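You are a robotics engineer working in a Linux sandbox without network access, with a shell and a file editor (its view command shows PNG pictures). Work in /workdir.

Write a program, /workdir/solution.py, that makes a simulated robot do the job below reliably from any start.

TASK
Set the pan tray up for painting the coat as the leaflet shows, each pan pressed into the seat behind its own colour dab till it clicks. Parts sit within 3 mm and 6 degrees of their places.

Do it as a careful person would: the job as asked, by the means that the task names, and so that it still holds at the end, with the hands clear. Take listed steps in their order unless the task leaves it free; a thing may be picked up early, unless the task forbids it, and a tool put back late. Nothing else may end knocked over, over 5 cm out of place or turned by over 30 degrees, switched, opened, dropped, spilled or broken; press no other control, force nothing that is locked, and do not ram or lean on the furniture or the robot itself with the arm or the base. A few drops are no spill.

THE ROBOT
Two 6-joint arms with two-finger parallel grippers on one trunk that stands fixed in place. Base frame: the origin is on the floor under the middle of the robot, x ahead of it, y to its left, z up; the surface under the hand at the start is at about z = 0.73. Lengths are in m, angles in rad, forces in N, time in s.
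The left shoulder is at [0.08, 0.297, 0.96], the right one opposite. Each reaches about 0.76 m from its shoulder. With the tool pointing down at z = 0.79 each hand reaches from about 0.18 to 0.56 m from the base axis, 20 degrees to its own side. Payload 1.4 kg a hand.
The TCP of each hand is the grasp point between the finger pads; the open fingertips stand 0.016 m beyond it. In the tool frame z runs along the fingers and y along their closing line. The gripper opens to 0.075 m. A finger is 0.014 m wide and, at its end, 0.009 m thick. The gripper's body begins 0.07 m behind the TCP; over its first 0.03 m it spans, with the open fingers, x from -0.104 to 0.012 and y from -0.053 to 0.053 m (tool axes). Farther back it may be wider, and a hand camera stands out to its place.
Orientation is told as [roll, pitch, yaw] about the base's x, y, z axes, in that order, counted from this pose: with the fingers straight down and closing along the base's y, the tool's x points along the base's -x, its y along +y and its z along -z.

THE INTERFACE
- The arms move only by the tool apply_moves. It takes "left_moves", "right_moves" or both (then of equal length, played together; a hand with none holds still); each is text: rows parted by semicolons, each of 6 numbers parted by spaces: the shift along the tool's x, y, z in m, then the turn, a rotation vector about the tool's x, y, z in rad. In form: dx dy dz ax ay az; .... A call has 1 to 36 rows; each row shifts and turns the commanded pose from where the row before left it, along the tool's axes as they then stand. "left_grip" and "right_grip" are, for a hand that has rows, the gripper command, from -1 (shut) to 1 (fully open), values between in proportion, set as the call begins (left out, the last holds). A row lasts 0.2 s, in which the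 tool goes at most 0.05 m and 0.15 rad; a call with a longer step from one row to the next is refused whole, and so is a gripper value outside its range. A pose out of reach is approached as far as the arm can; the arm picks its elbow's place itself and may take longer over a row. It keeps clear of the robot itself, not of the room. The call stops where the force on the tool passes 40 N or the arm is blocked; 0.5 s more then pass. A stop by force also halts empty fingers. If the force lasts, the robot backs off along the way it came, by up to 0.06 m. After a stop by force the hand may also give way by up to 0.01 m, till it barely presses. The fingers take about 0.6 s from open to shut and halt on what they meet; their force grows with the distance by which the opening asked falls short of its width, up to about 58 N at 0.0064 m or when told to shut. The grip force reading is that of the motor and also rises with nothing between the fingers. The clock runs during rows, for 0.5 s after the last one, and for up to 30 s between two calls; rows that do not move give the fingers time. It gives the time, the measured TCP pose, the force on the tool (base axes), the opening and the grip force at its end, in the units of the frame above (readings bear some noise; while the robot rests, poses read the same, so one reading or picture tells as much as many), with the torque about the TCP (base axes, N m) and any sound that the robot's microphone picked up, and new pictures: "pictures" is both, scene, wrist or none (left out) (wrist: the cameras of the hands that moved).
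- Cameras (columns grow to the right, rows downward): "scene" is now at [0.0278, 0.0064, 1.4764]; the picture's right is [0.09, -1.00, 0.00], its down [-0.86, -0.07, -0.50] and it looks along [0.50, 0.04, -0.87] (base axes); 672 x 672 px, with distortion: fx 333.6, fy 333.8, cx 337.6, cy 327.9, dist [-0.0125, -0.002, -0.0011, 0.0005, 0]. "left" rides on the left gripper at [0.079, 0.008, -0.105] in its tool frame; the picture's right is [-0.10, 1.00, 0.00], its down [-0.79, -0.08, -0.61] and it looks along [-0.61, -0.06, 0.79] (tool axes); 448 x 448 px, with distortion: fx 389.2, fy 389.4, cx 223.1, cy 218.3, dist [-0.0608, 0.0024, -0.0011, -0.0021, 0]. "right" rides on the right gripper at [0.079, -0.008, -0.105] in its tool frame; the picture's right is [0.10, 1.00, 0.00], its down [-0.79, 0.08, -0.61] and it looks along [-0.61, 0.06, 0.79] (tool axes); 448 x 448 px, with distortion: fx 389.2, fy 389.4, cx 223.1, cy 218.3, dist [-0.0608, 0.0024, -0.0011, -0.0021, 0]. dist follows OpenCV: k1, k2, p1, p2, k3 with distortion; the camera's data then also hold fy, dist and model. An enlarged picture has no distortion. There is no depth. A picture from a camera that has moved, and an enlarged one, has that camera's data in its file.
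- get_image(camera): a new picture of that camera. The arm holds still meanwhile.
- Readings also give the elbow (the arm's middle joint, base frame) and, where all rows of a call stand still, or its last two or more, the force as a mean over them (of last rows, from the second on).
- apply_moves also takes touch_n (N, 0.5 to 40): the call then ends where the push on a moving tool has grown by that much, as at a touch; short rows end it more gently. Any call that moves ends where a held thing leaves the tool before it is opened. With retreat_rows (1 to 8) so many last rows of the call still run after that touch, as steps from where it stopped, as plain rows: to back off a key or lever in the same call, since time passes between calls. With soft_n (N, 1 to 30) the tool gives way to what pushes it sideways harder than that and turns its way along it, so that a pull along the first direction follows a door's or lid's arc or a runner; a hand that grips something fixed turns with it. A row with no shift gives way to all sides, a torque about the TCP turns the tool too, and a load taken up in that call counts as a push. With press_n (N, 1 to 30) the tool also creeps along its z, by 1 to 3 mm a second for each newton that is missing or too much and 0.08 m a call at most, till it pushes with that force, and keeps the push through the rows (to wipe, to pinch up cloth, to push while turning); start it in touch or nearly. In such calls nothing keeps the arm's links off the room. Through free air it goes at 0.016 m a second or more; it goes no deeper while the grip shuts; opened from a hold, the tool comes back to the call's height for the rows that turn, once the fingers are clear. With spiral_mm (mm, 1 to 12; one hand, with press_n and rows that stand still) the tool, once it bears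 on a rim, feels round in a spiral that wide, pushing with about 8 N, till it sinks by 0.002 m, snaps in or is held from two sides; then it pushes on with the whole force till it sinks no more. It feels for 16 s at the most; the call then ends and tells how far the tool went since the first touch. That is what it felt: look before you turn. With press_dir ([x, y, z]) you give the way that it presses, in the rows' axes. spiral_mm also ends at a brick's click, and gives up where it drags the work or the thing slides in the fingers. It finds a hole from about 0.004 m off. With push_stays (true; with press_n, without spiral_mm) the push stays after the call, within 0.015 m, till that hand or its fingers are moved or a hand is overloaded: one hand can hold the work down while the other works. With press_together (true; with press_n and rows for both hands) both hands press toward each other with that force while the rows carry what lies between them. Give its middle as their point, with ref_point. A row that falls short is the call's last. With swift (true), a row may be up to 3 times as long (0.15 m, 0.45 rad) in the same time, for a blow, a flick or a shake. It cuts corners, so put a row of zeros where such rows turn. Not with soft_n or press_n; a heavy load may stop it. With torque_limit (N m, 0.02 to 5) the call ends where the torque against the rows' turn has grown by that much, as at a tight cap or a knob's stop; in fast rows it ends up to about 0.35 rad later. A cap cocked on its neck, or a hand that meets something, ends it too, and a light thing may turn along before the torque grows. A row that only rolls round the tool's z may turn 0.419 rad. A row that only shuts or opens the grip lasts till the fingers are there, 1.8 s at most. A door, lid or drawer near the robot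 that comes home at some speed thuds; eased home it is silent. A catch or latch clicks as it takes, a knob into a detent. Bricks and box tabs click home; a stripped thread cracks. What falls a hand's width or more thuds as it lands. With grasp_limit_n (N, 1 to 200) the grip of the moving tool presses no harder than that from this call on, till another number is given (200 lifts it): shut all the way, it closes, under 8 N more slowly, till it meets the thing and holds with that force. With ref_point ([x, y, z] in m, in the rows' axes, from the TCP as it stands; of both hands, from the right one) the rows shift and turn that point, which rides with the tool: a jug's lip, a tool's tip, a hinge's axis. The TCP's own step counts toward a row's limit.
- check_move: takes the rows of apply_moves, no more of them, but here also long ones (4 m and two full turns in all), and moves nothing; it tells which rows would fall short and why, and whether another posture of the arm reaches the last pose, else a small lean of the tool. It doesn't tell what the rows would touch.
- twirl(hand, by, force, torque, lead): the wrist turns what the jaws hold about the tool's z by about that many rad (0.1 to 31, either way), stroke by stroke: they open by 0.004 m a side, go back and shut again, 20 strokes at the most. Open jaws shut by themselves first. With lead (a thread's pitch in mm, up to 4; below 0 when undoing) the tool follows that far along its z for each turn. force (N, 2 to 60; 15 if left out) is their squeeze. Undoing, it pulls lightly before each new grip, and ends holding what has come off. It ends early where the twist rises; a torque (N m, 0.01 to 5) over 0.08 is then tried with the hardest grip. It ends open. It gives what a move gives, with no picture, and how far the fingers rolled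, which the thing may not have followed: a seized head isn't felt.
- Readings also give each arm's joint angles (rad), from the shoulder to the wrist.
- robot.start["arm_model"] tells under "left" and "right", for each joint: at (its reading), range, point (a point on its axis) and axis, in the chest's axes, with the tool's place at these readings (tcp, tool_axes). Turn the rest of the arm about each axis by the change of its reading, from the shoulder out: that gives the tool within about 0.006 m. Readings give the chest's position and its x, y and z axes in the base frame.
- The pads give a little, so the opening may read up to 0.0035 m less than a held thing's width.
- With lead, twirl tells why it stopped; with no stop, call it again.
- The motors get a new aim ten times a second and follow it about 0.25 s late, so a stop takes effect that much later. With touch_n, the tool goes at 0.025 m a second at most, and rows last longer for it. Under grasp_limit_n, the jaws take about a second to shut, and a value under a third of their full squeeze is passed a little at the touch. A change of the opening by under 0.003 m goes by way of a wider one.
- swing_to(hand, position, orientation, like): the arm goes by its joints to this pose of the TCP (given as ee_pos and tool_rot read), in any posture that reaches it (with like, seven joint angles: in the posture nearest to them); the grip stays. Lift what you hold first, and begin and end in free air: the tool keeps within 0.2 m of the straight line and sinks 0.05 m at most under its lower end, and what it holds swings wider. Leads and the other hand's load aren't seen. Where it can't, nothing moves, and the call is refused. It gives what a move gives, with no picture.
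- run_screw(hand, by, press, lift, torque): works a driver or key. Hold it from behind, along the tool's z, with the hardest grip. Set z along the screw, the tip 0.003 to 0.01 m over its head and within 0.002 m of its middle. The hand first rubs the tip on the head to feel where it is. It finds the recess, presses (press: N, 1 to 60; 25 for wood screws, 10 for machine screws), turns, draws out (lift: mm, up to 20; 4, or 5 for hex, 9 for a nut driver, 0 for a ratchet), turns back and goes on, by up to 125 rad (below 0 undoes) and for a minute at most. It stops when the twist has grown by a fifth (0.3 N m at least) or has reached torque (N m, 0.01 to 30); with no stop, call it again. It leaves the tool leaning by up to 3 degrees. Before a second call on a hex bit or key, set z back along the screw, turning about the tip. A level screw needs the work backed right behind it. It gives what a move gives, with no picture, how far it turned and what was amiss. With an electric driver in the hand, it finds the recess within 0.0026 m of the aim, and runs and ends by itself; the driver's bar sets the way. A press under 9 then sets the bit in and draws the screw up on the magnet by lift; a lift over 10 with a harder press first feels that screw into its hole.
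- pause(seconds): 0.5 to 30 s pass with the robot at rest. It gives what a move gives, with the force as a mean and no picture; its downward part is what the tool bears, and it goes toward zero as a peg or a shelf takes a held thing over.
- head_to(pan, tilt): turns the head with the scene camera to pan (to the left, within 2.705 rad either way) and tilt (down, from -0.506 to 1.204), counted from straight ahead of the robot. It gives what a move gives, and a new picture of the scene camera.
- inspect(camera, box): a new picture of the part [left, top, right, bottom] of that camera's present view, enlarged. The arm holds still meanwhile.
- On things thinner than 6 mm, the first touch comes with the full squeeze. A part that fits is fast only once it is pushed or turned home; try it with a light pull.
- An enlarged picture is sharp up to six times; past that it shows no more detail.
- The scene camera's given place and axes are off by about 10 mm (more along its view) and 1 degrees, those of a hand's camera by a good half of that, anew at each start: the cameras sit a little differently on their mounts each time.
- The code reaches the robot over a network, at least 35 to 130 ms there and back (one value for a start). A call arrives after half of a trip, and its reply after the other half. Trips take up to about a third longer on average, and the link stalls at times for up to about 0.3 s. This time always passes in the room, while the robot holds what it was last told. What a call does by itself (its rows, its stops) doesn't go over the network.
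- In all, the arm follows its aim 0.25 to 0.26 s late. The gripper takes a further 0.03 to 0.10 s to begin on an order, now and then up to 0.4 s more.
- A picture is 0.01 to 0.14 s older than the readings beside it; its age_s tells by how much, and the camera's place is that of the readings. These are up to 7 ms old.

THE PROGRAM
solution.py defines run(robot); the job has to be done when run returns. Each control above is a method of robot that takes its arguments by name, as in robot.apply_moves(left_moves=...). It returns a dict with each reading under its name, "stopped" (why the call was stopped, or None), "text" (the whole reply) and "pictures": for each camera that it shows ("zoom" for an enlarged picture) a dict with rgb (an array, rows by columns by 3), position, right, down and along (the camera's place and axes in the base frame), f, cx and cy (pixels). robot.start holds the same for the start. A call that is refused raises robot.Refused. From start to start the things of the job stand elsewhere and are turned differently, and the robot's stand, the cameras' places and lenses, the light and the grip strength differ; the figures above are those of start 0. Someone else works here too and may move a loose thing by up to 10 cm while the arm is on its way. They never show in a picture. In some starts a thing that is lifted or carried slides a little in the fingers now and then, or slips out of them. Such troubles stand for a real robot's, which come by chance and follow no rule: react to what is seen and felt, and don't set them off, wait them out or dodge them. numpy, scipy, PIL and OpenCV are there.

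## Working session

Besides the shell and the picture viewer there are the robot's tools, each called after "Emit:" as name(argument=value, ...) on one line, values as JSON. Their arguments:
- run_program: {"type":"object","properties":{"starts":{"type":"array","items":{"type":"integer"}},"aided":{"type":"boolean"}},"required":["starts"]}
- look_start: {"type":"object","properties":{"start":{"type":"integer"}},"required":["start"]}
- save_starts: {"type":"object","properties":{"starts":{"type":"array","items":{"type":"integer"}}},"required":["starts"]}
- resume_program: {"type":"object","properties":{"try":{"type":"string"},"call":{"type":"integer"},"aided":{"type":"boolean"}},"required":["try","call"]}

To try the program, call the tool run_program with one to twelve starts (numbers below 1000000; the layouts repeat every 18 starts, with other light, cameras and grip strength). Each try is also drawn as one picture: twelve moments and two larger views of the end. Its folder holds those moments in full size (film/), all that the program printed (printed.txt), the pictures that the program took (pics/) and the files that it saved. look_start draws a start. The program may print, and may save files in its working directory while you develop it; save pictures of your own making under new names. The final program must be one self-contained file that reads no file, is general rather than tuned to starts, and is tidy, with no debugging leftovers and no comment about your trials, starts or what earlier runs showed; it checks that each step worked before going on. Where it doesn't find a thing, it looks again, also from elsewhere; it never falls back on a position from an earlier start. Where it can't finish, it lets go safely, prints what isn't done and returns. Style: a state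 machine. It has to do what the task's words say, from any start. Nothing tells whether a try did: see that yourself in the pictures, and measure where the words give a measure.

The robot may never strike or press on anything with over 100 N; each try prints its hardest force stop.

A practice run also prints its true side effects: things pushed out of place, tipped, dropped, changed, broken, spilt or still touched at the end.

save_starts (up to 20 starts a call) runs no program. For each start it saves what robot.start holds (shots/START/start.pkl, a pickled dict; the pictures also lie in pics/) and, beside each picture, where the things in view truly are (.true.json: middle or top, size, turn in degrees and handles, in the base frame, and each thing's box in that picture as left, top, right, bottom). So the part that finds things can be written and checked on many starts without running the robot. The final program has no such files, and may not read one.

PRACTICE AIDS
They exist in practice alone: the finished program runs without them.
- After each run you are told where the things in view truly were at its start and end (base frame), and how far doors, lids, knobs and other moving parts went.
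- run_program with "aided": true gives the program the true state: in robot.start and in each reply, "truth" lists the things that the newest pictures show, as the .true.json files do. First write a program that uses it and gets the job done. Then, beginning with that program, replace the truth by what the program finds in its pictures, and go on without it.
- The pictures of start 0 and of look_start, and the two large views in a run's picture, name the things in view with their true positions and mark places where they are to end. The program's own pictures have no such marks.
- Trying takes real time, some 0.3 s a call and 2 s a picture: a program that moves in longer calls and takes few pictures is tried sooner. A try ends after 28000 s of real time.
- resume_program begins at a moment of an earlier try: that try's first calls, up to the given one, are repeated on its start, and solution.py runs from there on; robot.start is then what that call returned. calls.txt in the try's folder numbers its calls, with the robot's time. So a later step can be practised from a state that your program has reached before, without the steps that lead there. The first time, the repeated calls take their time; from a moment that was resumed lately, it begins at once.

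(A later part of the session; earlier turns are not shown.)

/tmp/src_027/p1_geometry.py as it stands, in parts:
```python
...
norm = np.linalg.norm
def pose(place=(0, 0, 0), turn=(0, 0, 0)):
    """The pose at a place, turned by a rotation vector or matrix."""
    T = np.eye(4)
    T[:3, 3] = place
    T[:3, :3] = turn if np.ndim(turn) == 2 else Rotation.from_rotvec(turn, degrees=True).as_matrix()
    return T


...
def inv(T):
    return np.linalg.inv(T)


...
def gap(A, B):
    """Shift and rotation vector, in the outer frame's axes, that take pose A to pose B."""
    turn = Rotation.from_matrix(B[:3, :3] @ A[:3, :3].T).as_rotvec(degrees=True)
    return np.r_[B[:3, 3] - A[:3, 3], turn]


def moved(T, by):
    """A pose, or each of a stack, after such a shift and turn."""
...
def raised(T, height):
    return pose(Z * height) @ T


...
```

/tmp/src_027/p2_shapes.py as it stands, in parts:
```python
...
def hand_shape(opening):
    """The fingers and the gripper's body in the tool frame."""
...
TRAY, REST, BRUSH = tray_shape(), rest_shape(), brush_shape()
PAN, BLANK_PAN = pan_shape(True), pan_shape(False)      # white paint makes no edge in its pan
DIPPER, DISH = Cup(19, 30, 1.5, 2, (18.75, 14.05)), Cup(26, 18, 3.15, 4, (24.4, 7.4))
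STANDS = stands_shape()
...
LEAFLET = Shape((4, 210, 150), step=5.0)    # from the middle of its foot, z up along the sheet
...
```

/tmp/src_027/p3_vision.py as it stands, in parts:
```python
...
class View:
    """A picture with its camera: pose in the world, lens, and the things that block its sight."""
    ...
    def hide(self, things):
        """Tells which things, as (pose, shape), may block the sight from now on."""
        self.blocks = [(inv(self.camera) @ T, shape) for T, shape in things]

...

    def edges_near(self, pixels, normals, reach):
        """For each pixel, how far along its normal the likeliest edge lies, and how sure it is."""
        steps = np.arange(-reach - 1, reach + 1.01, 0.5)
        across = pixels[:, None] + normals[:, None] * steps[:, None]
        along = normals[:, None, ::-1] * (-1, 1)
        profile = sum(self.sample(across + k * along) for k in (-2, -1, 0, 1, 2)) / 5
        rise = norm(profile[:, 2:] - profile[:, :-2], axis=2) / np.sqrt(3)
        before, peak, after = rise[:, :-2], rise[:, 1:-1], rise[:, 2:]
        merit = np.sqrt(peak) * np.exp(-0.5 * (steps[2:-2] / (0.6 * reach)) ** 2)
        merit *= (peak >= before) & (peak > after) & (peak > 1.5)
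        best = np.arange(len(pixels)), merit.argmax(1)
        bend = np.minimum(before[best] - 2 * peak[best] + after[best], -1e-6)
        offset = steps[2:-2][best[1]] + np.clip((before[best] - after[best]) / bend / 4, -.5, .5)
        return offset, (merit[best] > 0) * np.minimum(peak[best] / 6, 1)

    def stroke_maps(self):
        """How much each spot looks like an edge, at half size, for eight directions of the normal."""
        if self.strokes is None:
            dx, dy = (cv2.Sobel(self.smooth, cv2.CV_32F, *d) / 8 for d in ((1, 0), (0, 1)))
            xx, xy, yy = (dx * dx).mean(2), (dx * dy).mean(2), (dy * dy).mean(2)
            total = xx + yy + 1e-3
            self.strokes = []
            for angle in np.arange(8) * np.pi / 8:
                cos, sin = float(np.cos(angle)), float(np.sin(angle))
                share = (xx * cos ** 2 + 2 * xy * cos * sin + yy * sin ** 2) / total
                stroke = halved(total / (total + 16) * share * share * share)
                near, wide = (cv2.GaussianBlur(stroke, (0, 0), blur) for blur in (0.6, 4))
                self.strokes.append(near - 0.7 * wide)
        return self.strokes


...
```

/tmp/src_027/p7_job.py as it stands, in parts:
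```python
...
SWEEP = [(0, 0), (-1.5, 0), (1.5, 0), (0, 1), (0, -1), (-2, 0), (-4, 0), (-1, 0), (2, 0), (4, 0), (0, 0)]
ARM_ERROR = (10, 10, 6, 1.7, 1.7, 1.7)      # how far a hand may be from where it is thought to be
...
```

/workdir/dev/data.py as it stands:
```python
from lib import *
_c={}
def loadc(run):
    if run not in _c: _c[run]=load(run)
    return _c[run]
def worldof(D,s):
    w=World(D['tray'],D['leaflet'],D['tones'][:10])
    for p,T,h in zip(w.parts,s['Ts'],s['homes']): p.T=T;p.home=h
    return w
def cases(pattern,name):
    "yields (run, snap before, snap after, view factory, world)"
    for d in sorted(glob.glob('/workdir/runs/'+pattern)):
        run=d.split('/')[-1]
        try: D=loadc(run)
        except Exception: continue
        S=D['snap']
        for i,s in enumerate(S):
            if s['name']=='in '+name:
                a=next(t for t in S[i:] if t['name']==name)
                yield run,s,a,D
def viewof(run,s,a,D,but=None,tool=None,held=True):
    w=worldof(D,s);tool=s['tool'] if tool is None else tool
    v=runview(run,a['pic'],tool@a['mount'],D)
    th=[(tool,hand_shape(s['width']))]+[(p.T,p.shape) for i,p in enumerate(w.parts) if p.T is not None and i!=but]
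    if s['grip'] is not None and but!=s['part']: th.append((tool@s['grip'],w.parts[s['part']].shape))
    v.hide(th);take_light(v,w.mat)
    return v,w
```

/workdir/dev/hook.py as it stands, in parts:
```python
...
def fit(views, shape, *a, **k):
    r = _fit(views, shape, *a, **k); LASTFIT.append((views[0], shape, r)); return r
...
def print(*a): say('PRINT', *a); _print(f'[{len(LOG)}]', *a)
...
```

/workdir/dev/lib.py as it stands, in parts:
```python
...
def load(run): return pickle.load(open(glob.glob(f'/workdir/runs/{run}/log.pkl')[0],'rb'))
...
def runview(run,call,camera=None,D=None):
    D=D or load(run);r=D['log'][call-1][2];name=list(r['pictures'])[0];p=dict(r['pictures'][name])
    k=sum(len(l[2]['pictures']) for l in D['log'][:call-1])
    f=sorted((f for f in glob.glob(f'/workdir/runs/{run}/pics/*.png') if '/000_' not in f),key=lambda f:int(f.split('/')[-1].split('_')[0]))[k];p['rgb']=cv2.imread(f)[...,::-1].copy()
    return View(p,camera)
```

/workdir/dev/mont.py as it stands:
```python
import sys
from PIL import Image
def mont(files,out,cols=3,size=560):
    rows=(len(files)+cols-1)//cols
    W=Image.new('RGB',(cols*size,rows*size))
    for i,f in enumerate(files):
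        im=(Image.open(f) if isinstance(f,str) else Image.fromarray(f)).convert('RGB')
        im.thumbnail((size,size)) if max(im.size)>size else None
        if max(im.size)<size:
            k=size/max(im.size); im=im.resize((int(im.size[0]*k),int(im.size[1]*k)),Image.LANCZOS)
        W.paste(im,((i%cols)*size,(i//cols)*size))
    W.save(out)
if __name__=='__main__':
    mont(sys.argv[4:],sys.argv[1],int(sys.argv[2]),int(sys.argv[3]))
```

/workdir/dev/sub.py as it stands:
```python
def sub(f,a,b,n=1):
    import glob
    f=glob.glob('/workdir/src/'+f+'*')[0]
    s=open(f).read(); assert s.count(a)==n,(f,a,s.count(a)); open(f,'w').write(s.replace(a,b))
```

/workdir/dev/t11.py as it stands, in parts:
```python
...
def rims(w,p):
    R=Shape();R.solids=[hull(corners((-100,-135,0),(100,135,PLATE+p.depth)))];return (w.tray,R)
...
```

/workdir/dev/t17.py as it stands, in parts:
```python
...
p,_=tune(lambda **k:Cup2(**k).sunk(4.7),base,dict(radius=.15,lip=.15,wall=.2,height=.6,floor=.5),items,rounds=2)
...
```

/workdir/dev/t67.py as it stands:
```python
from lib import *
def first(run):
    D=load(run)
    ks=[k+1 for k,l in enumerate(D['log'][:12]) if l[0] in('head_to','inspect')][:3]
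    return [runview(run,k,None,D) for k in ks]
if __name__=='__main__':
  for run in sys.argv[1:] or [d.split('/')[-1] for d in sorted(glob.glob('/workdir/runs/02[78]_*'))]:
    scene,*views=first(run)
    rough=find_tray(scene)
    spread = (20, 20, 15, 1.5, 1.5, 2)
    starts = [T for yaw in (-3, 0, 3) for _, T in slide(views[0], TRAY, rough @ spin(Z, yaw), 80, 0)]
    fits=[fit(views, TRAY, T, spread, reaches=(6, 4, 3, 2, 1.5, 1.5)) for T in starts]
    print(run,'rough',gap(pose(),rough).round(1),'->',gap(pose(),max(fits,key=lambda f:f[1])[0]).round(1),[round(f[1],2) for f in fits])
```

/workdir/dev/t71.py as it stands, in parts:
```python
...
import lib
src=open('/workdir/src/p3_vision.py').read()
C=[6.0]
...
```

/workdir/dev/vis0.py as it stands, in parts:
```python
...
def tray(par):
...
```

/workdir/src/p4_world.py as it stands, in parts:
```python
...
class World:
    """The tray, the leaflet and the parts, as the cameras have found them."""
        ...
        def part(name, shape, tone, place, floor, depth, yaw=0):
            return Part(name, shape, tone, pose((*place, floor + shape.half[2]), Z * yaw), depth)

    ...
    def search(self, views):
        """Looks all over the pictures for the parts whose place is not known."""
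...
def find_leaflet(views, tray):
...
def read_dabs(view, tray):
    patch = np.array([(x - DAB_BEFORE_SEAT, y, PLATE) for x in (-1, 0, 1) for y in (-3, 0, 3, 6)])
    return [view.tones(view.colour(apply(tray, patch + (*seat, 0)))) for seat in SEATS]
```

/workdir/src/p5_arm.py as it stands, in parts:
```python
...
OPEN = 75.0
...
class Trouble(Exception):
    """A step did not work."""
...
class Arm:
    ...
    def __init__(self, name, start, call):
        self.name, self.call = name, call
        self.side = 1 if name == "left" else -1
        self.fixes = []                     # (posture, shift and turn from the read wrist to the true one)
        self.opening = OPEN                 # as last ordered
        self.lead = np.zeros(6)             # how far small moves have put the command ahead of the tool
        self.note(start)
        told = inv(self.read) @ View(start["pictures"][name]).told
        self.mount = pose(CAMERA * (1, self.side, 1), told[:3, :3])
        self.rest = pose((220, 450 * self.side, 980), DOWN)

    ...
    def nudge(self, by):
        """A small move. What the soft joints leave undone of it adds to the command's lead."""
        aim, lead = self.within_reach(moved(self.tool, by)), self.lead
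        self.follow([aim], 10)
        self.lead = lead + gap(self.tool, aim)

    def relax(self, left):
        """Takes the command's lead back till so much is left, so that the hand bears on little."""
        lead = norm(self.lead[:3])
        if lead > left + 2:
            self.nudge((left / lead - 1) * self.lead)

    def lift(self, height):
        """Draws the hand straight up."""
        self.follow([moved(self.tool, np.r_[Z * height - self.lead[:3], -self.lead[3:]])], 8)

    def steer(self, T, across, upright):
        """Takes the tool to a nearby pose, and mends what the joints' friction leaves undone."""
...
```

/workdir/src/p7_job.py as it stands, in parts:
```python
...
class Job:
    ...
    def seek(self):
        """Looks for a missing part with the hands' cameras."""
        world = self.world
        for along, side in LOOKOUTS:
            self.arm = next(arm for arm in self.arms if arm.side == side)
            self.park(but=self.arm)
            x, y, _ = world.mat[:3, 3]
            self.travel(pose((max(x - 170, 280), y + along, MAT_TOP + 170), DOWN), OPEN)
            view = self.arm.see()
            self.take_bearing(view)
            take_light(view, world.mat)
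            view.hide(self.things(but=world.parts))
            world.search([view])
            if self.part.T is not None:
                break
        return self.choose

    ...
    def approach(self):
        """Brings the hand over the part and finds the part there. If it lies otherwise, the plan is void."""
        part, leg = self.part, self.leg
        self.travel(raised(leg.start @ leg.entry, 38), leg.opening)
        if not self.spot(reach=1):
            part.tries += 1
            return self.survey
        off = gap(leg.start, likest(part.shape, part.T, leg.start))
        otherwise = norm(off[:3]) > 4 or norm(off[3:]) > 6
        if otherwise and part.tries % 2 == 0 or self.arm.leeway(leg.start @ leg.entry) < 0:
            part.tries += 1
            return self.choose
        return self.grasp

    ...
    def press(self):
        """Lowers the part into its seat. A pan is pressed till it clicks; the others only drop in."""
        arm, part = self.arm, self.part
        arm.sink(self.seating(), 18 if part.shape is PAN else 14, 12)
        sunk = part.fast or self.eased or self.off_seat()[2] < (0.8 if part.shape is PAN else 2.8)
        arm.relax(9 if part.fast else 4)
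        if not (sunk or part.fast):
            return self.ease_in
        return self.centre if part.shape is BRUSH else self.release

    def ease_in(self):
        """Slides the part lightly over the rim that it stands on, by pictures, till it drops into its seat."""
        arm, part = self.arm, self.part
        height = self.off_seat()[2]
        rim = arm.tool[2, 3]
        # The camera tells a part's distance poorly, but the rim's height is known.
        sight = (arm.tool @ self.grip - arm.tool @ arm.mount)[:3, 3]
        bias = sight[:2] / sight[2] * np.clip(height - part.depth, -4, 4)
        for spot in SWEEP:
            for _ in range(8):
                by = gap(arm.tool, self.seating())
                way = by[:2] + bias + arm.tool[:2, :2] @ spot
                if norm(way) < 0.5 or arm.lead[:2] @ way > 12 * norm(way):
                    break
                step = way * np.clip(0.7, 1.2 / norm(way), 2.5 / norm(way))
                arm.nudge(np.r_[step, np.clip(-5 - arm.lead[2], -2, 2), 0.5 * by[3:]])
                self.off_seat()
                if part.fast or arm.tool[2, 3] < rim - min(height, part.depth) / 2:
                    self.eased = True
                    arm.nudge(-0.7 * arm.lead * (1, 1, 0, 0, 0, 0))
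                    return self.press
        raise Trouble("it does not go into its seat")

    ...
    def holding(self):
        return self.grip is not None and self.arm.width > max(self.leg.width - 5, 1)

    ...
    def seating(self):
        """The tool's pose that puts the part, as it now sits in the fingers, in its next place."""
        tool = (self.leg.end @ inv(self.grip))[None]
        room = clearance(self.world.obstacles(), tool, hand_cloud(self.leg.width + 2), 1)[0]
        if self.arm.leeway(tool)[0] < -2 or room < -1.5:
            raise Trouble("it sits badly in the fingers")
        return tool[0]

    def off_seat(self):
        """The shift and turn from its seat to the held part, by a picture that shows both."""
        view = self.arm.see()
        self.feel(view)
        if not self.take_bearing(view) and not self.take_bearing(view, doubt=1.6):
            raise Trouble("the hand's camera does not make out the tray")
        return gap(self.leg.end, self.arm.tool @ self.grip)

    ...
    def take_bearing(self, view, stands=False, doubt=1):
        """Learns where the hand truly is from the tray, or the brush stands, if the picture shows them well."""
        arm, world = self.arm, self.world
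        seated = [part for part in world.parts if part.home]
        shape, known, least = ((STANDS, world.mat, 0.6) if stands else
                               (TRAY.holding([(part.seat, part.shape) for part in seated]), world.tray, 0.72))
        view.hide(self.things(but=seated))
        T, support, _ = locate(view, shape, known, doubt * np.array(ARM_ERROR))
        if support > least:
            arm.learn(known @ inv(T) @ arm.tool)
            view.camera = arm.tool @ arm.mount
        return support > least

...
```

```bash
cd /workdir/dev; python3 - <<'EOF'
from sub import sub
sub('p3','''        return offset, (merit[best] > 0) * np.minimum(peak[best] / 6, 1)
''','''        plain = np.clip(0.06 * profile[:, 2:-2][best].mean(1), 2.5, 6)      # edges in the dark are fainter
        return offset, (merit[best] > 0) * np.minimum(peak[best] / plain, 1)
''')
sub('p4','''def find_leaflet(views, tray):
    rough''','''def find_leaflet(views, tray):
    """The leaflet's pose. The lines printed on it look like the foot of one that stands farther back."""
    rough''')
sub('p4','''    fits = [fit(views, LEAFLET, T, (10, 10, 0.3, 0.3, 2, 3)) for T in starts]
    return max(fits, key=lambda result: result[1])[0]''','''    fits = [fit(views, LEAFLET, T, (10, 10, 0.3, 0.3, 2, 3)) for T in starts]
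    return max(fits, key=lambda result: result[1] - 0.002 * max((inv(tray) @ result[0])[0, 3], 220))[0]''')
sub('p5','''        """Takes the tool to a nearby pose, and mends what the joints' friction leaves undone."""
        for step in range(14):
            miss = gap(self.tool, T)
            if norm(miss[:2]) < across and abs(miss[2]) < upright and norm(miss[3:]) < 1.2:
                return
            if norm(self.lead[:3]) > 18:
                break
            self.nudge(miss * (0.55 if norm(miss[:3]) < 5 else 0.9))
            across, upright = across + 0.03 * step, upright + 0.03 * step
        if norm(gap(self.tool, T)[:3]) > 4:
            raise Trouble(f"the {self.name} hand does not get to its aim")
''','''        """Takes the tool to a nearby pose, mends what the joints' friction leaves undone, and tells if it got there."""
        for step in range(14):
            miss = gap(self.tool, T)
            if norm(miss[:2]) < across and abs(miss[2]) < upright and norm(miss[3:]) < 1.2:
                return True
            if norm(self.lead[:3]) > 18:
                break
            self.nudge(miss * (0.55 if norm(miss[:3]) < 5 else 0.9))
            across, upright = across + 0.03 * step, upright + 0.03 * step
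        return norm(gap(self.tool, T)[:3]) < 4

    def attain(self, T, across, upright):
        if not self.steer(T, across, upright):
            raise Trouble(f"the {self.name} hand does not get to its aim")
''')
sub('p7','''        arm.steer(pose(up / up[2]''','''        arm.attain(pose(up / up[2]''')
sub('p7','''            arm.steer(raised(leg.start @ leg.entry, 9), 2, 3)
        arm.steer(leg.start''','''            arm.attain(raised(leg.start @ leg.entry, 9), 2, 3)
        arm.attain(leg.start''')
sub('p7','''        arm.steer(raised(aim, 6), 2, 3)''','''        arm.attain(raised(aim, 6), 2, 3)''')
sub('p7','''        for _ in range(5):
            off = self.off_seat()
            if norm(off[:2]) < 2.5 and abs(off[2] - part.depth - 5) < 4.5 and norm(off[3:]) < 2.5:
                break
            arm.steer(raised(self.seating(), part.depth + 5), 1.2, 3)
        return self.press
''','''        for attempt in range(8):
            off = self.off_seat() / (1 + attempt // 5)
            if norm(off[:2]) < 2.5 and abs(off[2] - part.depth - 5) < 4.5 and norm(off[3:]) < 2.5:
                return self.press
            if not arm.steer(raised(self.seating(), part.depth + 5), 1.2, 3):
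                arm.lift(6)
        raise Trouble("it does not line up with its seat")
''')
EOF
cd ..; grep -n "PRINT" -B8 runs/028_start111/trace.txt | cut -c1-170 | head -80
```

```text
175-[384 t568.6]   bearing 0.80 d [ 2.8 -3.6  0.2 -0.8 -0.7 -1.6] off [ 5.5 -5.2 18.8 -1.  -1.3 -0. ] lead [0. 0. 0.]
176-[388 t574.6]   feel 0.73 w 37.0 grip-plan [-0.8  0.4 -1.5  0.   0.2 -0. ]
177-[388 t574.6]   bearing 0.76 d [-0.4  0.9  1.1 -0.2 -0.1 -0. ] off [-1.   1.  11.3  0.1 -0.1  0. ] lead [-1.2 -0.7 -8.8]
178-[396 t585.7]   sink 8 miss [ 0.3  0.1 -0.8] lead [ -0.1  -1.1 -14.7] Fz 4.7
179-[397 t585.7]   feel 0.82 w 37.0 grip-plan [-1.   0.4 -1.6  0.  -0.2 -0. ]
180-[397 t585.7]   bearing 0.68 d [0. 0. 0. 0. 0. 0.] off [ 0.5  0.1 -0.6  0.3 -0.7 -0. ] lead [ -0.1  -1.1 -14.7]
181-[397 t585.7]   bearing 0.70 d [0. 0. 0. 0. 0. 0.] off [ 0.5  0.1 -0.6  0.3 -0.7 -0. ] lead [ -0.1  -1.1 -14.7]
182-[397 t585.7]   pressed: clicked False eased False
183:[397 t585.7] PRINT back dipper: the hand's camera does not make out the tray
--
207-[465 t695.0]   bearing 0.80 d [ 2.  -2.5  0.8  0.3 -0.5 -0.1] off [ 5.4 -1.3 28.3  1.3 -3.   0. ] lead [0. 0. 0.]
208-[468 t700.2]   feel 0.82 w 37.1 grip-plan [ 0.9  0.3 -0.6  0.2 -1.3 -0.1]
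209-[468 t700.2]   bearing 0.77 d [-0.4  0.1  0.  -0.4  0.2  0.1] off [-1.  -1.1 10.4 -0.3  0.3 -0. ] lead [0.6 1.7 0.6]
210-[481 t715.9]   sink 13 miss [ 1.2  0.7 -1.3] lead [ -3.6  -1.7 -15.6] Fz 3.6
211-[482 t715.9]   feel 0.82 w 37.1 grip-plan [ 0.8  0.3 -0.7  0.2 -1.6 -0.1]
212-[482 t715.9]   bearing 0.70 d [0. 0. 0. 0. 0. 0.] off [ 1.3  0.7 -1.2  0.3 -0.6 -0. ] lead [ -3.6  -1.7 -15.6]
213-[482 t715.9]   bearing 0.70 d [0. 0. 0. 0. 0. 0.] off [ 1.3  0.7 -1.2  0.3 -0.6 -0. ] lead [ -3.6  -1.7 -15.6]
214-[482 t715.9]   pressed: clicked False eased False
215:[482 t715.9] PRINT front dipper: the hand's camera does not make out the tray
--
306-[711 t1074.6]   bearing 0.74 d [ 1.3 -0.9  0.1  0.  -0.1 -0.2] off [ 1.8 -0.3 12.8  0.3  0.  -0.2] lead [-0.8 -0.1 -2.6]
307-[723 t1089.1]   sink 12 miss [ 0.8  0.2 -1.5] lead [ -2.8   1.5 -14.4] Fz 5.7
308-[724 t1089.1]   feel 0.87 w 8.5 grip-plan [ 0.6  0.3  0.7  0.1 -1.1  0.4]
309-[724 t1089.1]   bearing 0.73 d [-0.5 -0.5  2.1 -0.1  0.4  0.2] off [ 0.6 -0.2 -0.6  0.8  0.   0.3] lead [ -2.8   1.5 -14.4]
310-[725 t1093.1]   pressed: clicked False eased False
311-[726 t1093.1]   feel 0.86 w 8.5 grip-plan [ 0.6  0.3  0.7  0.2 -1.1  0.4]
312-[726 t1093.1]   bearing 0.71 d [0. 0. 0. 0. 0. 0.] off [0.9 0.  0.7 0.6 0.  0.1] lead [-1.1  0.1 -5.2]
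313-[726 t1093.1]   bearing 0.72 d [0. 0. 0. 0. 0. 0.] off [0.9 0.  0.7 0.6 0.  0.1] lead [-1.1  0.1 -5.2]
314:[726 t1093.1] PRINT yellow brush: the hand's camera does not make out the tray
--
331-[769 t1164.0]   bearing 0.76 d [-1.5  1.3  0.3 -0.2 -0.2  0.3] off [-2.2  0.5 10.4 -0.2 -0.   0.2] lead [2.1 0.3 4.4]
332-[784 t1182.6]   sink 15 miss [ 0.7  1.  -1.6] lead [ -1.2  -5.  -15.7] Fz 5.5
333-[785 t1182.6]   feel 0.81 w 8.3 grip-plan [1.5 0.4 1.4 0.2 0.5 0.3]
334-[785 t1182.6]   bearing 0.73 d [ 0.   0.   1.3  0.2  0.  -0.1] off [ 0.8  1.1 -1.4  0.2  0.  -0.2] lead [ -1.2  -5.  -15.7]
335-[786 t1186.6]   pressed: clicked False eased False
336-[787 t1186.6]   feel 0.81 w 8.3 grip-plan [1.5 0.4 1.4 0.2 0.5 0.3]
337-[787 t1186.6]   bearing 0.71 d [0. 0. 0. 0. 0. 0.] off [ 0.3  1.7 -0.8  0.3  0.  -0.3] lead [ 0.2 -1.8 -4.4]
338-[787 t1186.6]   bearing 0.71 d [0. 0. 0. 0. 0. 0.] off [ 0.3  1.7 -0.8  0.3  0.  -0.3] lead [ 0.2 -1.8 -4.4]
339:[787 t1186.6] PRINT yellow brush: the hand's camera does not make out the tray
```

```bash
cd /workdir/dev; python3 - <<'EOF'
from sub import sub
sub('p7','''            off = self.off_seat() / (1 + attempt // 5)
            if norm(off[:2]) < 2.5 and abs(off[2] - part.depth - 5) < 4.5 and norm(off[3:]) < 2.5:''','''            off = (self.off_seat() - np.r_[Z * (part.depth + 5), 0, 0, 0]) / (1 if attempt < 5 else 1.7)
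            if norm(off[:2]) < 2.5 and abs(off[2]) < 4.5 and norm(off[3:]) < 2.5:''')
EOF
cd ../runs/028_start111; python3 ../../dev/mont.py /tmp/m.jpg 2 800 ov_0397_tray.jpg ov_0482_tray.jpg ov_0726_tray.jpg ov_0787_tray.jpg; cd ..; for r in 02[78]_*; do echo -n "$r: "; grep " bearing 0" $r/trace.txt | awk '{print $4}' | sort | awk '{a[NR]=$1} END{print a[1],a[2],a[3],a[int(NR*.1)],a[int(NR/2)]}'; done
```

```text
027_start100: 0.83 0.83 0.84 0.85 0.90
027_start101: 0.81 0.85 0.87 0.89 0.92
027_start102: 0.81 0.85 0.86 0.87 0.91
027_start103: 0.77 0.78 0.79 0.81 0.86
027_start104: 0.85 0.86 0.86 0.87 0.92
027_start105: 0.85 0.85 0.87 0.89 0.92
027_start106: 0.85 0.85 0.85 0.86 0.89
027_start107: 0.81 0.83 0.83 0.84 0.88
027_start108: 0.80 0.82 0.83 0.85 0.89
027_start14: 0.82 0.83 0.84 0.85 0.90
028_start109: 0.80 0.81 0.81 0.82 0.85
028_start110: 0.85 0.85 0.86 0.87 0.89
028_start111: 0.60 0.68 0.70 0.72 0.86
028_start112: 0.84 0.85 0.85 0.85 0.90
028_start113: 0.86 0.87 0.87 0.88 0.92
028_start114: 0.83 0.84 0.84 0.85 0.91
028_start115: 0.62 0.86 0.86 0.87 0.91
028_start116: 0.73 0.78 0.79 0.81 0.88
028_start117: 0.83 0.84 0.84 0.85 0.89
028_start118: 0.81 0.82 0.83 0.84 0.88
028_start119: 0.83 0.88 0.88 0.89 0.92
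028_start123: 0.86 0.87 0.88 0.88 0.91
```

View /tmp/m.jpg

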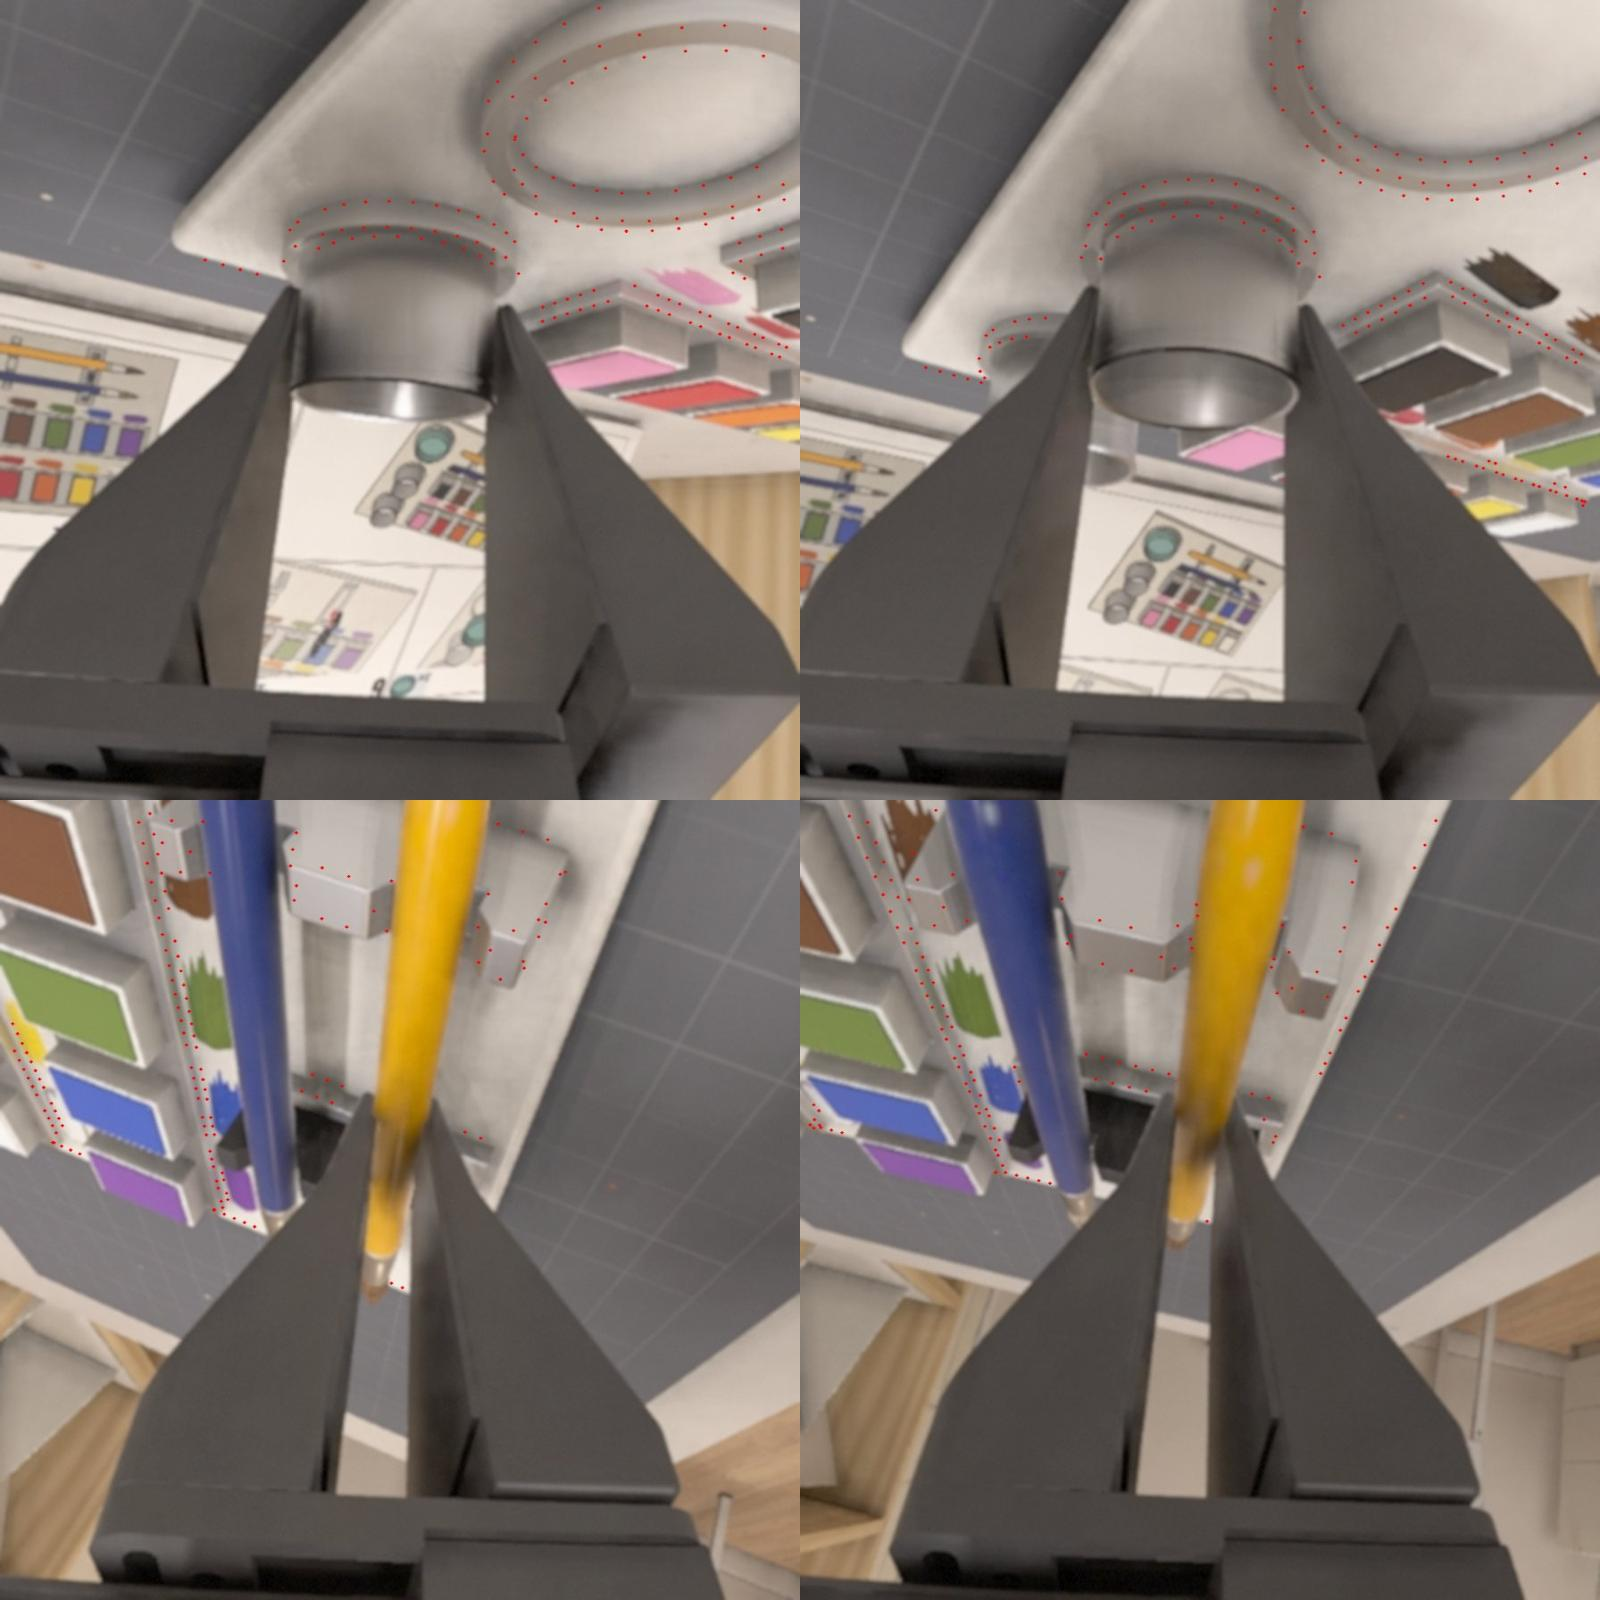

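```bash
cd /workdir/dev; cat > t72.py <<'EOF'
from data import *
import textwrap
src=open('/workdir/src/p3_vision.py').read()
C=[6.0]
body=textwrap.dedent(src[src.index('    def edges_near'):src.index('    def stroke_maps')]).replace('2.5, 6)','2.5, C[0])')
exec(body); View.edges_near=edges_near
def sharp(v):
    g=v.rgb.astype(np.float32).mean(2)
    def top(s):
        b=cv2.GaussianBlur(g,(0,0),s);return np.quantile(np.hypot(*np.gradient(b)),0.998)
    return top(0.6)/top(2.5)
rng=np.random.default_rng(0)
from collections import defaultdict
R=defaultdict(list)
for run,s,a,D in cases(sys.argv[1],'take_bearing'):
    if s['part'] is None or '115' in run: continue
    R[run,s['arm']].append((run,s,a,D))
for key,cs in R.items():
    rows=[]
    for run,s,a,D in cs[::max(1,len(cs)//10)]:
        w=worldof(D,s);seated=[p for p in w.parts if p.home]
        v=runview(run,a['pic'],a['tool']@a['mount'],D)
        th=[(a['tool'],hand_shape(s['width']+3))]+[(p.T,p.shape) for p in w.parts if p.T is not None and not p.home]
        if s['grip'] is not None: th.append((a['tool']@s['grip'],w.parts[s['part']].shape))
        v.hide(th)
        shape=TRAY.holding([(p.seat,p.shape) for p in seated])
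        if norm(a['tool'][:2,3]-w.tray[:2,3])>170: continue
        o=[sharp(v)]
        offs=[moved(w.tray,np.r_[rng.normal(size=3)*(12,12,6),0,0,0]) for _ in range(8)]
        for c in (6,4,3):
            C[0]=c
            T,sup,_=fit([v],shape,w.tray,np.array(ARM_ERROR))
            fs=[fit([v],shape,S,np.array(ARM_ERROR)) for S in offs]
            tool=lambda T:(w.tray@inv(T)@a['tool'])[:3,3]
            o+=[sup,max([f[1] for f in fs if norm(tool(f[0])-tool(T))>4],default=0)]
        rows.append(o)
    rows=np.array(rows)
    if len(rows): print(key[0][-3:],key[1][0],f'sharp {np.median(rows[:,0]):.2f}±{rows[:,0].std():.2f}',' | '.join(f'true min {rows[:,k].min():.2f} med {np.median(rows[:,k]):.2f} false max {rows[:,k+1].max():.2f} med {np.median(rows[:,k+1]):.2f}' for k in (1,3,5)),flush=True)
EOF
export OMP_NUM_THREADS=1; (timeout 550 python3 t72.py '027*' > /tmp/a.txt &  timeout 550 python3 t72.py '028*' > /tmp/b.txt; wait); cat /tmp/a.txt /tmp/b.txt | sort -k4
```

```text
103 l sharp 2.05±0.05 true min 0.79 med 0.84 false max 0.57 med 0.43 | true min 0.80 med 0.84 false max 0.60 med 0.46 | true min 0.80 med 0.84 false max 0.62 med 0.47
111 r sharp 2.18±0.07 true min 0.73 med 0.80 false max 0.64 med 0.50 | true min 0.74 med 0.81 false max 0.68 med 0.54 | true min 0.76 med 0.81 false max 0.70 med 0.56
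109 l sharp 2.34±0.06 true min 0.86 med 0.91 false max 0.72 med 0.46 | true min 0.87 med 0.92 false max 0.74 med 0.50 | true min 0.87 med 0.92 false max 0.74 med 0.52
109 r sharp 2.39±0.10 true min 0.82 med 0.83 false max 0.72 med 0.56 | true min 0.83 med 0.85 false max 0.74 med 0.61 | true min 0.83 med 0.85 false max 0.74 med 0.63
112 l sharp 2.43±0.06 true min 0.86 med 0.92 false max 0.79 med 0.52 | true min 0.87 med 0.93 false max 0.80 med 0.55 | true min 0.88 med 0.93 false max 0.79 med 0.56
102 r sharp 2.44±0.06 true min 0.87 med 0.92 false max 0.51 med 0.35 | true min 0.88 med 0.93 false max 0.54 med 0.41 | true min 0.88 med 0.93 false max 0.57 med 0.45
111 l sharp 2.48±0.04 true min 0.80 med 0.90 false max 0.69 med 0.57 | true min 0.82 med 0.91 false max 0.76 med 0.63 | true min 0.82 med 0.92 false max 0.75 med 0.64
100 l sharp 2.51±0.08 true min 0.84 med 0.92 false max 0.72 med 0.53 | true min 0.84 med 0.92 false max 0.74 med 0.55 | true min 0.84 med 0.92 false max 0.75 med 0.57
101 l sharp 2.56±0.09 true min 0.78 med 0.94 false max 0.65 med 0.56 | true min 0.76 med 0.94 false max 0.80 med 0.58 | true min 0.76 med 0.95 false max 0.68 med 0.61
110 l sharp 2.56±0.13 true min 0.88 med 0.89 false max 0.68 med 0.54 | true min 0.88 med 0.90 false max 0.70 med 0.58 | true min 0.88 med 0.90 false max 0.71 med 0.57
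100 r sharp 2.57±0.06 true min 0.86 med 0.89 false max 0.69 med 0.53 | true min 0.86 med 0.91 false max 0.70 med 0.56 | true min 0.87 med 0.91 false max 0.72 med 0.58
102 l sharp 2.58±0.13 true min 0.87 med 0.91 false max 0.63 med 0.48 | true min 0.87 med 0.92 false max 0.64 med 0.50 | true min 0.88 med 0.92 false max 0.67 med 0.51
113 l sharp 2.64±0.06 true min 0.53 med 0.90 false max 0.68 med 0.52 | true min 0.55 med 0.90 false max 0.71 med 0.56 | true min 0.57 med 0.91 false max 0.73 med 0.57
112 r sharp 2.75±0.12 true min 0.86 med 0.91 false max 0.74 med 0.59 | true min 0.87 med 0.91 false max 0.77 med 0.60 | true min 0.87 med 0.92 false max 0.78 med 0.60
101 r sharp 2.78±0.11 true min 0.73 med 0.91 false max 0.70 med 0.52 | true min 0.73 med 0.91 false max 0.72 med 0.55 | true min 0.74 med 0.92 false max 0.74 med 0.55
113 r sharp 2.79±0.08 true min 0.62 med 0.87 false max 0.77 med 0.56 | true min 0.62 med 0.88 false max 0.79 med 0.60 | true min 0.63 med 0.89 false max 0.80 med 0.62
110 r sharp 2.88±0.04 true min 0.85 med 0.90 false max 0.61 med 0.58 | true min 0.87 med 0.91 false max 0.64 med 0.63 | true min 0.87 med 0.92 false max 0.66 med 0.64
104 l sharp 2.90±0.13 true min 0.88 med 0.93 false max 0.66 med 0.53 | true min 0.89 med 0.94 false max 0.68 med 0.57 | true min 0.89 med 0.94 false max 0.66 med 0.59
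103 r sharp 3.01±0.13 true min 0.88 med 0.91 false max 0.73 med 0.54 | true min 0.89 med 0.91 false max 0.75 med 0.54 | true min 0.89 med 0.91 false max 0.76 med 0.57
```

```bash
cd /workdir/dev; python3 - <<'EOF'
from sub import sub
sub('p5','''        self.opening = OPEN                 # as last ordered
''','''        self.clarity = 0.87                 # the share of the tray's edges that its camera makes out as a rule
        self.opening = OPEN                 # as last ordered
''')
sub('p7','''        shape, known, least = ((STANDS, world.mat, 0.6) if stands else
                               (TRAY.holding([(part.seat, part.shape) for part in seated]), world.tray, 0.72))
''','''        tray = TRAY.holding([(part.seat, part.shape) for part in seated])
        shape, known, least = (STANDS, world.mat, 0.6) if stands else (tray, world.tray, max(arm.clarity - 0.2, 0.58))
''')
sub('p7','''            view.camera = arm.tool @ arm.mount
        return support > least''','''            arm.clarity += 0 if stands else (support - arm.clarity) / 4
            view.camera = arm.tool @ arm.mount
        return support > least''')
sub('p7','''        if not self.spot(reach=1):
            part.tries += 1
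''','''        if not self.spot(reach=1):
            part.failed.append((self.arm, leg.start @ leg.entry))
            part.tries += 1
''')
sub('p7','''        sunk = part.fast or self.eased or self.off_seat()[2] < (0.8 if part.shape is PAN else 2.8)
        arm.relax(9 if part.fast else 4)
        if not (sunk or part.fast):
''','''        off = np.zeros(6) if part.fast or self.eased else self.off_seat()
        sunk = off[2] < 0.8 and norm(off[:2]) < 2.2 if part.shape is PAN else off[2] < 2.8
        arm.relax(9 if part.fast else 4)
        if not (sunk or part.fast):
''')
sub('p7','''        height = self.off_seat()[2]
        rim = arm.tool[2, 3]
        # The camera tells a part's distance poorly, but the rim's height is known.
        sight = (arm.tool @ self.grip - arm.tool @ arm.mount)[:3, 3]
        bias = sight[:2] / sight[2] * np.clip(height - part.depth, -4, 4)
        for spot in SWEEP:
            for _ in range(8):
                by = gap(arm.tool, self.seating())
''','''        heights, rims = [self.off_seat()[2]], [arm.tool[2, 3]]
        sight = (arm.tool @ self.grip - arm.tool @ arm.mount)[:3, 3]
        for spot in SWEEP:
            for _ in range(8):
                height, rim = np.median(heights), np.median(rims)
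                # The camera tells a part's distance poorly, but the rim's height is known.
                bias = sight[:2] / sight[2] * np.clip(height - part.depth, -4, 4)
                by = gap(arm.tool, self.seating())
''')
sub('p7','''                self.off_seat()
                if part.fast or arm.tool[2, 3] < rim - min(height, part.depth) / 2:''','''                heights.append(self.off_seat()[2])
                rims.append(arm.tool[2, 3])
                if part.fast or rims[-1] < rim - min(height, part.depth) / 2:''')
EOF
cd ..; grep -c "eased: True" runs/02[78]_*/trace.txt | tr '\n' ' '; echo; grep -h -B3 "pressed: clicked False" runs/02[78]_*/trace.txt | grep -c bearing; for r in runs/02[78]_*; do awk -v r=${r##*start} '/== /{name=$4" "$5" "$6" "$7" "$8} /pressed: clicked False eased False/{t0=$1; gsub(/\[/,"",t0); last=prev} /  eased:/{t=$1; gsub(/\[/,"",t); print r, name, t-t0, $4, substr(last,index(last,"off"),36)} /bearing/{prev=$0}' $r/trace.txt; done | sort -k1,1n | awk '{print}' | head -120
```

```text
runs/027_start100/trace.txt:2 runs/027_start101/trace.txt:1 runs/027_start102/trace.txt:2 runs/027_start103/trace.txt:1 runs/027_start104/trace.txt:2 runs/027_start105/trace.txt:2 runs/027_start106/trace.txt:2 runs/027_start107/trace.txt:4 runs/027_start108/trace.txt:1 runs/027_start14/trace.txt:0 runs/028_start109/trace.txt:1 runs/028_start110/trace.txt:1 runs/028_start111/trace.txt:0 runs/028_start112/trace.txt:0 runs/028_start113/trace.txt:1 runs/028_start114/trace.txt:2 runs/028_start115/trace.txt:1 runs/028_start116/trace.txt:3 runs/028_start117/trace.txt:2 runs/028_start118/trace.txt:3 runs/028_start119/trace.txt:0 runs/028_start123/trace.txt:2 
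190
100 pan 1 of the back 18 True off [ 1.7 -2.2  3.1 -0.1 -0.4 -0.1] 
100 pan 4 of the back 20 True off [ 3.8 -1.1  2.6  0.1 -0.8 -0.3] 
101 brush rest at [376. 80. 10 True off [ 0.4  0.1  3.9 -0.  -0.4 -0. ] 
102 back dipper at [ 453. 55 False off [-0.3  1.3  2.5  0.4 -0.1  0. ] 
102 brush rest at [ 252. 12 True off [-0.5  0.8  4.5  0.2  0.2  0.2] 
102 pan 4 of the back 16 True off [-0.9 -2.4  2.8 -0.2 -0.1 -0.2] 
103 pan 1 of the back 16 True off [ 0.5 -0.9  3.4 -0.3 -0.2 -0.4] 
104 pan 1 of the front 12 True off [ 1.6 -0.5  3.5 -0.2 -0.4 -0.1] 
104 pan 5 of the back 22 True off [ 2.3 -0.9  2.9 -0.2 -1.7  0. ] 
105 brush rest at [410. -87. 20 True off [ 1.5  0.8  6.6  0.1 -0.3  0.1] 
105 pan 3 of the front 6 True off [ 0.9 -0.7  4.2 -1.6  0.1  0.1] 
106 pan 2 of the front 14 True off [ 0.2 -1.7  3.3 -0.2 -0.2  0.1] 
106 pan 4 of the back 24 True off [ 3.7  0.4  2.5  0.2 -0.7  0.1] 
107 brush rest at [ 326. 30 True off [-1.4 -0.2  5.7  0.1  0.5  0.1] 
107 pan 2 of the back 18 True off [ 1.2 -1.4  3.1  0.1 -0.2 -0.1] 
107 pan 4 of the front 50 True off [-0.1 -2.4  2.  -0.7 -0.4 -0.2] 
107 pan 5 of the front 12 True off [ 2.3 -1.3  2.3  1.2 -0.5  0. ] 
108 pan 4 of the front 54 True off [ 0.9 -2.5  2.7 -0.3 -0.2  0. ] 
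109 brush rest at [687. -18. 141 False off [ 0.8  1.6  6.1  0.7 -0.5  0.4] 
109 pan 1 of the back 16 True off [ 4.2  0.7  2.5 -0.2 -1.3  0.1] 
110 pan 4 of the front 18 True off [ 0.4 -2.6  2.7  0.2  0.   0.3] 
113 pan 4 of the back 16 True off [ 1.9 -2.8  2.9 -0.1 -0.9 -0.2] 
114 pan 1 of the front 4 True off [ 0.1 -1.2  1.   7.7  0.4  0. ] 
114 pan 4 of the front 18 True off [ 3.  -0.9  2.1 -0.1 -0.5 -0. ] 
115 pan 5 of the back 16 True off [ 1.  -1.3  5.3 -0.2  0.   0.1] 
116 pan 2 of the back 4 True off [ 2.9  0.2  2.3  0.1 -0.5  0.1] 
116 pan 3 of the front 44 True off [ 0.1 -1.9  2.   0.2 -0.2 -0.1] 
116 pan 4 of the back 16 True off [ 4.1 -0.3  2.5 -0.2  0.2 -0.3] 
117 pan 3 of the back 22 True off [ 1.2 -2.1  2.7  1.3 -0.4 -0.3] 
117 pan 5 of the back 24 True off [ 0.8 -2.3  3.3 -0.2 -0.2 -0.1] 
118 pan 3 of the front 24 True off [ 1.2 -2.8  2.9 -0.9 -0.3 -0. ] 
118 pan 4 of the front 8 True off [ 3.9 -3.   2.4 -0.5 -2.2 -0. ] 
118 pan 5 of the back 24 True off [ 3.9 -0.2  3.   0.1 -0.9 -0.1] 
123 brush rest at [388. -96. 34 True off [ 1.7 -0.4  6.  -0.2 -0.5 -0. ] 
123 pan 1 of the back 42 True off [ 3.7 -1.   2.7  0.  -1.   0.1] 
```

```bash
cd /workdir; ls shots | tr '\n' ' '; ls shots/1 shots/1/pics; python3 -c "
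import json;d=json.load(open('shots/1/pics/000_scene.true.json'));print(type(d));print(json.dumps(d)[:1500])"
```

```text
0 1 10 11 12 13 14 15 16 17 2 3 4 5 6 7 8 9 shots/1:
pics
start.pkl

shots/1/pics:
000_left.json
000_left.png
000_left.true.json
000_right.json
000_right.png
000_right.true.json
000_scene.json
000_scene.png
000_scene.true.json
<class 'dict'>
{"time_s": 0.0, "things": [{"name": "steel dipper", "centre": [0.53, -0.309, 0.753], "size": [0.039, 0.038, 0.03], "yaw": -16.0, "tilt": 0, "foot_top_z": [0.738, 0.768], "box": [423, 297, 439, 311]}, {"name": "mixing dish", "centre": [0.357, -0.064, 0.744], "size": [0.052, 0.052, 0.018], "yaw": -125.0, "tilt": 13, "foot_top_z": [0.727, 0.761], "box": [339, 352, 357, 373]}, {"name": "black brush rest", "centre": [0.685, -0.03, 0.75], "size": [0.008, 0.054, 0.024], "yaw": 156.0, "tilt": 0, "foot_top_z": [0.738, 0.762]}, {"name": "blue sable brush", "centre": [0.426, -0.222, 0.751], "size": [0.01, 0.01, 0.16], "yaw": -180.0, "tilt": 90, "foot_top_z": [0.745, 0.757], "box": [384, 333, 436, 338]}, {"name": "yellow sable brush", "centre": [0.486, -0.222, 0.751], "size": [0.01, 0.01, 0.16], "yaw": -180.0, "tilt": 90, "foot_top_z": [0.745, 0.757], "box": [385, 315, 432, 319]}, {"name": "olive green pan", "centre": [0.44, 0.335, 0.745], "size": [0.024, 0.034, 0.014], "yaw": -94.0, "tilt": 0, "foot_top_z": [0.738, 0.752], "box": [191, 333, 204, 346]}, {"name": "ultramarine blue pan", "centre": [0.42, 0.277, 0.745], "size": [0.024, 0.034, 0.014], "yaw": -90.0, "tilt": 0, "foot_top_z": [0.738, 0.752], "box": [212, 338, 224, 352]}, {"name": "lemon yellow pan", "centre": [0.42, 0.219, 0.745], "size": [0.024, 0.034, 0.014], "yaw": -90.0, "tilt": 0, "foot_top_z": [0.738, 0.752], "box": [235, 337, 247, 351]}, {"name": "crimson red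 pan", "centre": [0.495, 0.335, 0.745], "size": [0.024, 0.034, 
```

```bash
cd /workdir/dev; cat > t73.py <<'EOF'
from t67 import *
NAMES=['white','lemon','orange','crimson','rose|pink','violet','ultramarine','olive','brown|sienna|umber','black pan','dipper','dipper','brush rest','dish','blue sable','yellow sable']
def truth(layout):
    th={}
    for f in glob.glob(f'/workdir/shots/{layout}/pics/*.true.json'):
        for t in json.load(open(f))['things']: th[t['name'],tuple(t['centre'])]=t
    return list(th.values())
if __name__=='__main__':
  runs=[d.split('/')[-1] for d in sorted(glob.glob('/workdir/runs/'+sys.argv[2]))]
  for run in runs[int(sys.argv[1])::2]:
    t0=time.process_time()
    views,tray=pickle.load(open(f'/tmp/first_{run}.pkl','rb'))
    lf=find_leaflet(views,tray);w=World(tray,lf,read_dabs(views[0],tray));w.search(views)
    th=truth(int(run.split('start')[1])%18)
    tr=next(t for t in th if 'tray' in t['name'])
    shift=tray[:2,3]-1000*np.array(tr['centre'][:2])
    bad=[]
    for p,n in zip(w.parts,NAMES):
        if p is w.rest: n='brush rest'
        elif p.shape is DISH: n='dish'
        c=[1000*np.array(t['centre'][:2]) for t in th if re.search(n,t['name'])]
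        if p.T is None: bad.append(p.name+' missing')
        elif c and min(norm(p.T[:2,3]-shift-x) for x in c)>14: bad.append(f'{p.name} off {min(norm(p.T[:2,3]-shift-x) for x in c):.0f}')
        elif not c: bad.append('?'+n)
    print(run,'leaflet',gap(pose(),inv(tray)@lf)[[0,1,5]].round(0),bad,round(time.process_time()-t0),flush=True)
EOF
export OMP_NUM_THREADS=1; (timeout 570 python3 t73.py 0 '02[78]_*' > /tmp/a.txt &  timeout 570 python3 t73.py 1 '02[78]_*' > /tmp/b.txt; wait); cat /tmp/a.txt /tmp/b.txt | sort
```

```text
027_start100 leaflet [223. -53.  -1.] ['?brush rest'] 44
027_start101 leaflet [216.  -2.  -1.] ['back dipper off 15', '?brush rest'] 45
027_start102 leaflet [222.  68. -10.] ['front dipper off 104'] 43
027_start104 leaflet [197.  -6.  -5.] ['?brown|sienna|umber', 'back dipper off 334'] 48
027_start106 leaflet [212. -80.   6.] ['back dipper off 251'] 44
027_start108 leaflet [221.   3.   8.] ['front dipper off 259'] 47
028_start109 leaflet [221.  -7.  -3.] ['back dipper off 208'] 48
028_start111 leaflet [210. -46.   1.] ['back dipper off 135'] 47
028_start113 leaflet [212. -33.   4.] ['back dipper off 423', '?brush rest'] 43Traceback (most recent call last):
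  File "/workdir/dev/t73.py", line 15, in <module>
    tr=next(t for t in th if 'tray' in t['name'])
StopIteration
Traceback (most recent call last):
  File "/workdir/dev/t73.py", line 15, in <module>
    tr=next(t for t in th if 'tray' in t['name'])
StopIteration
```

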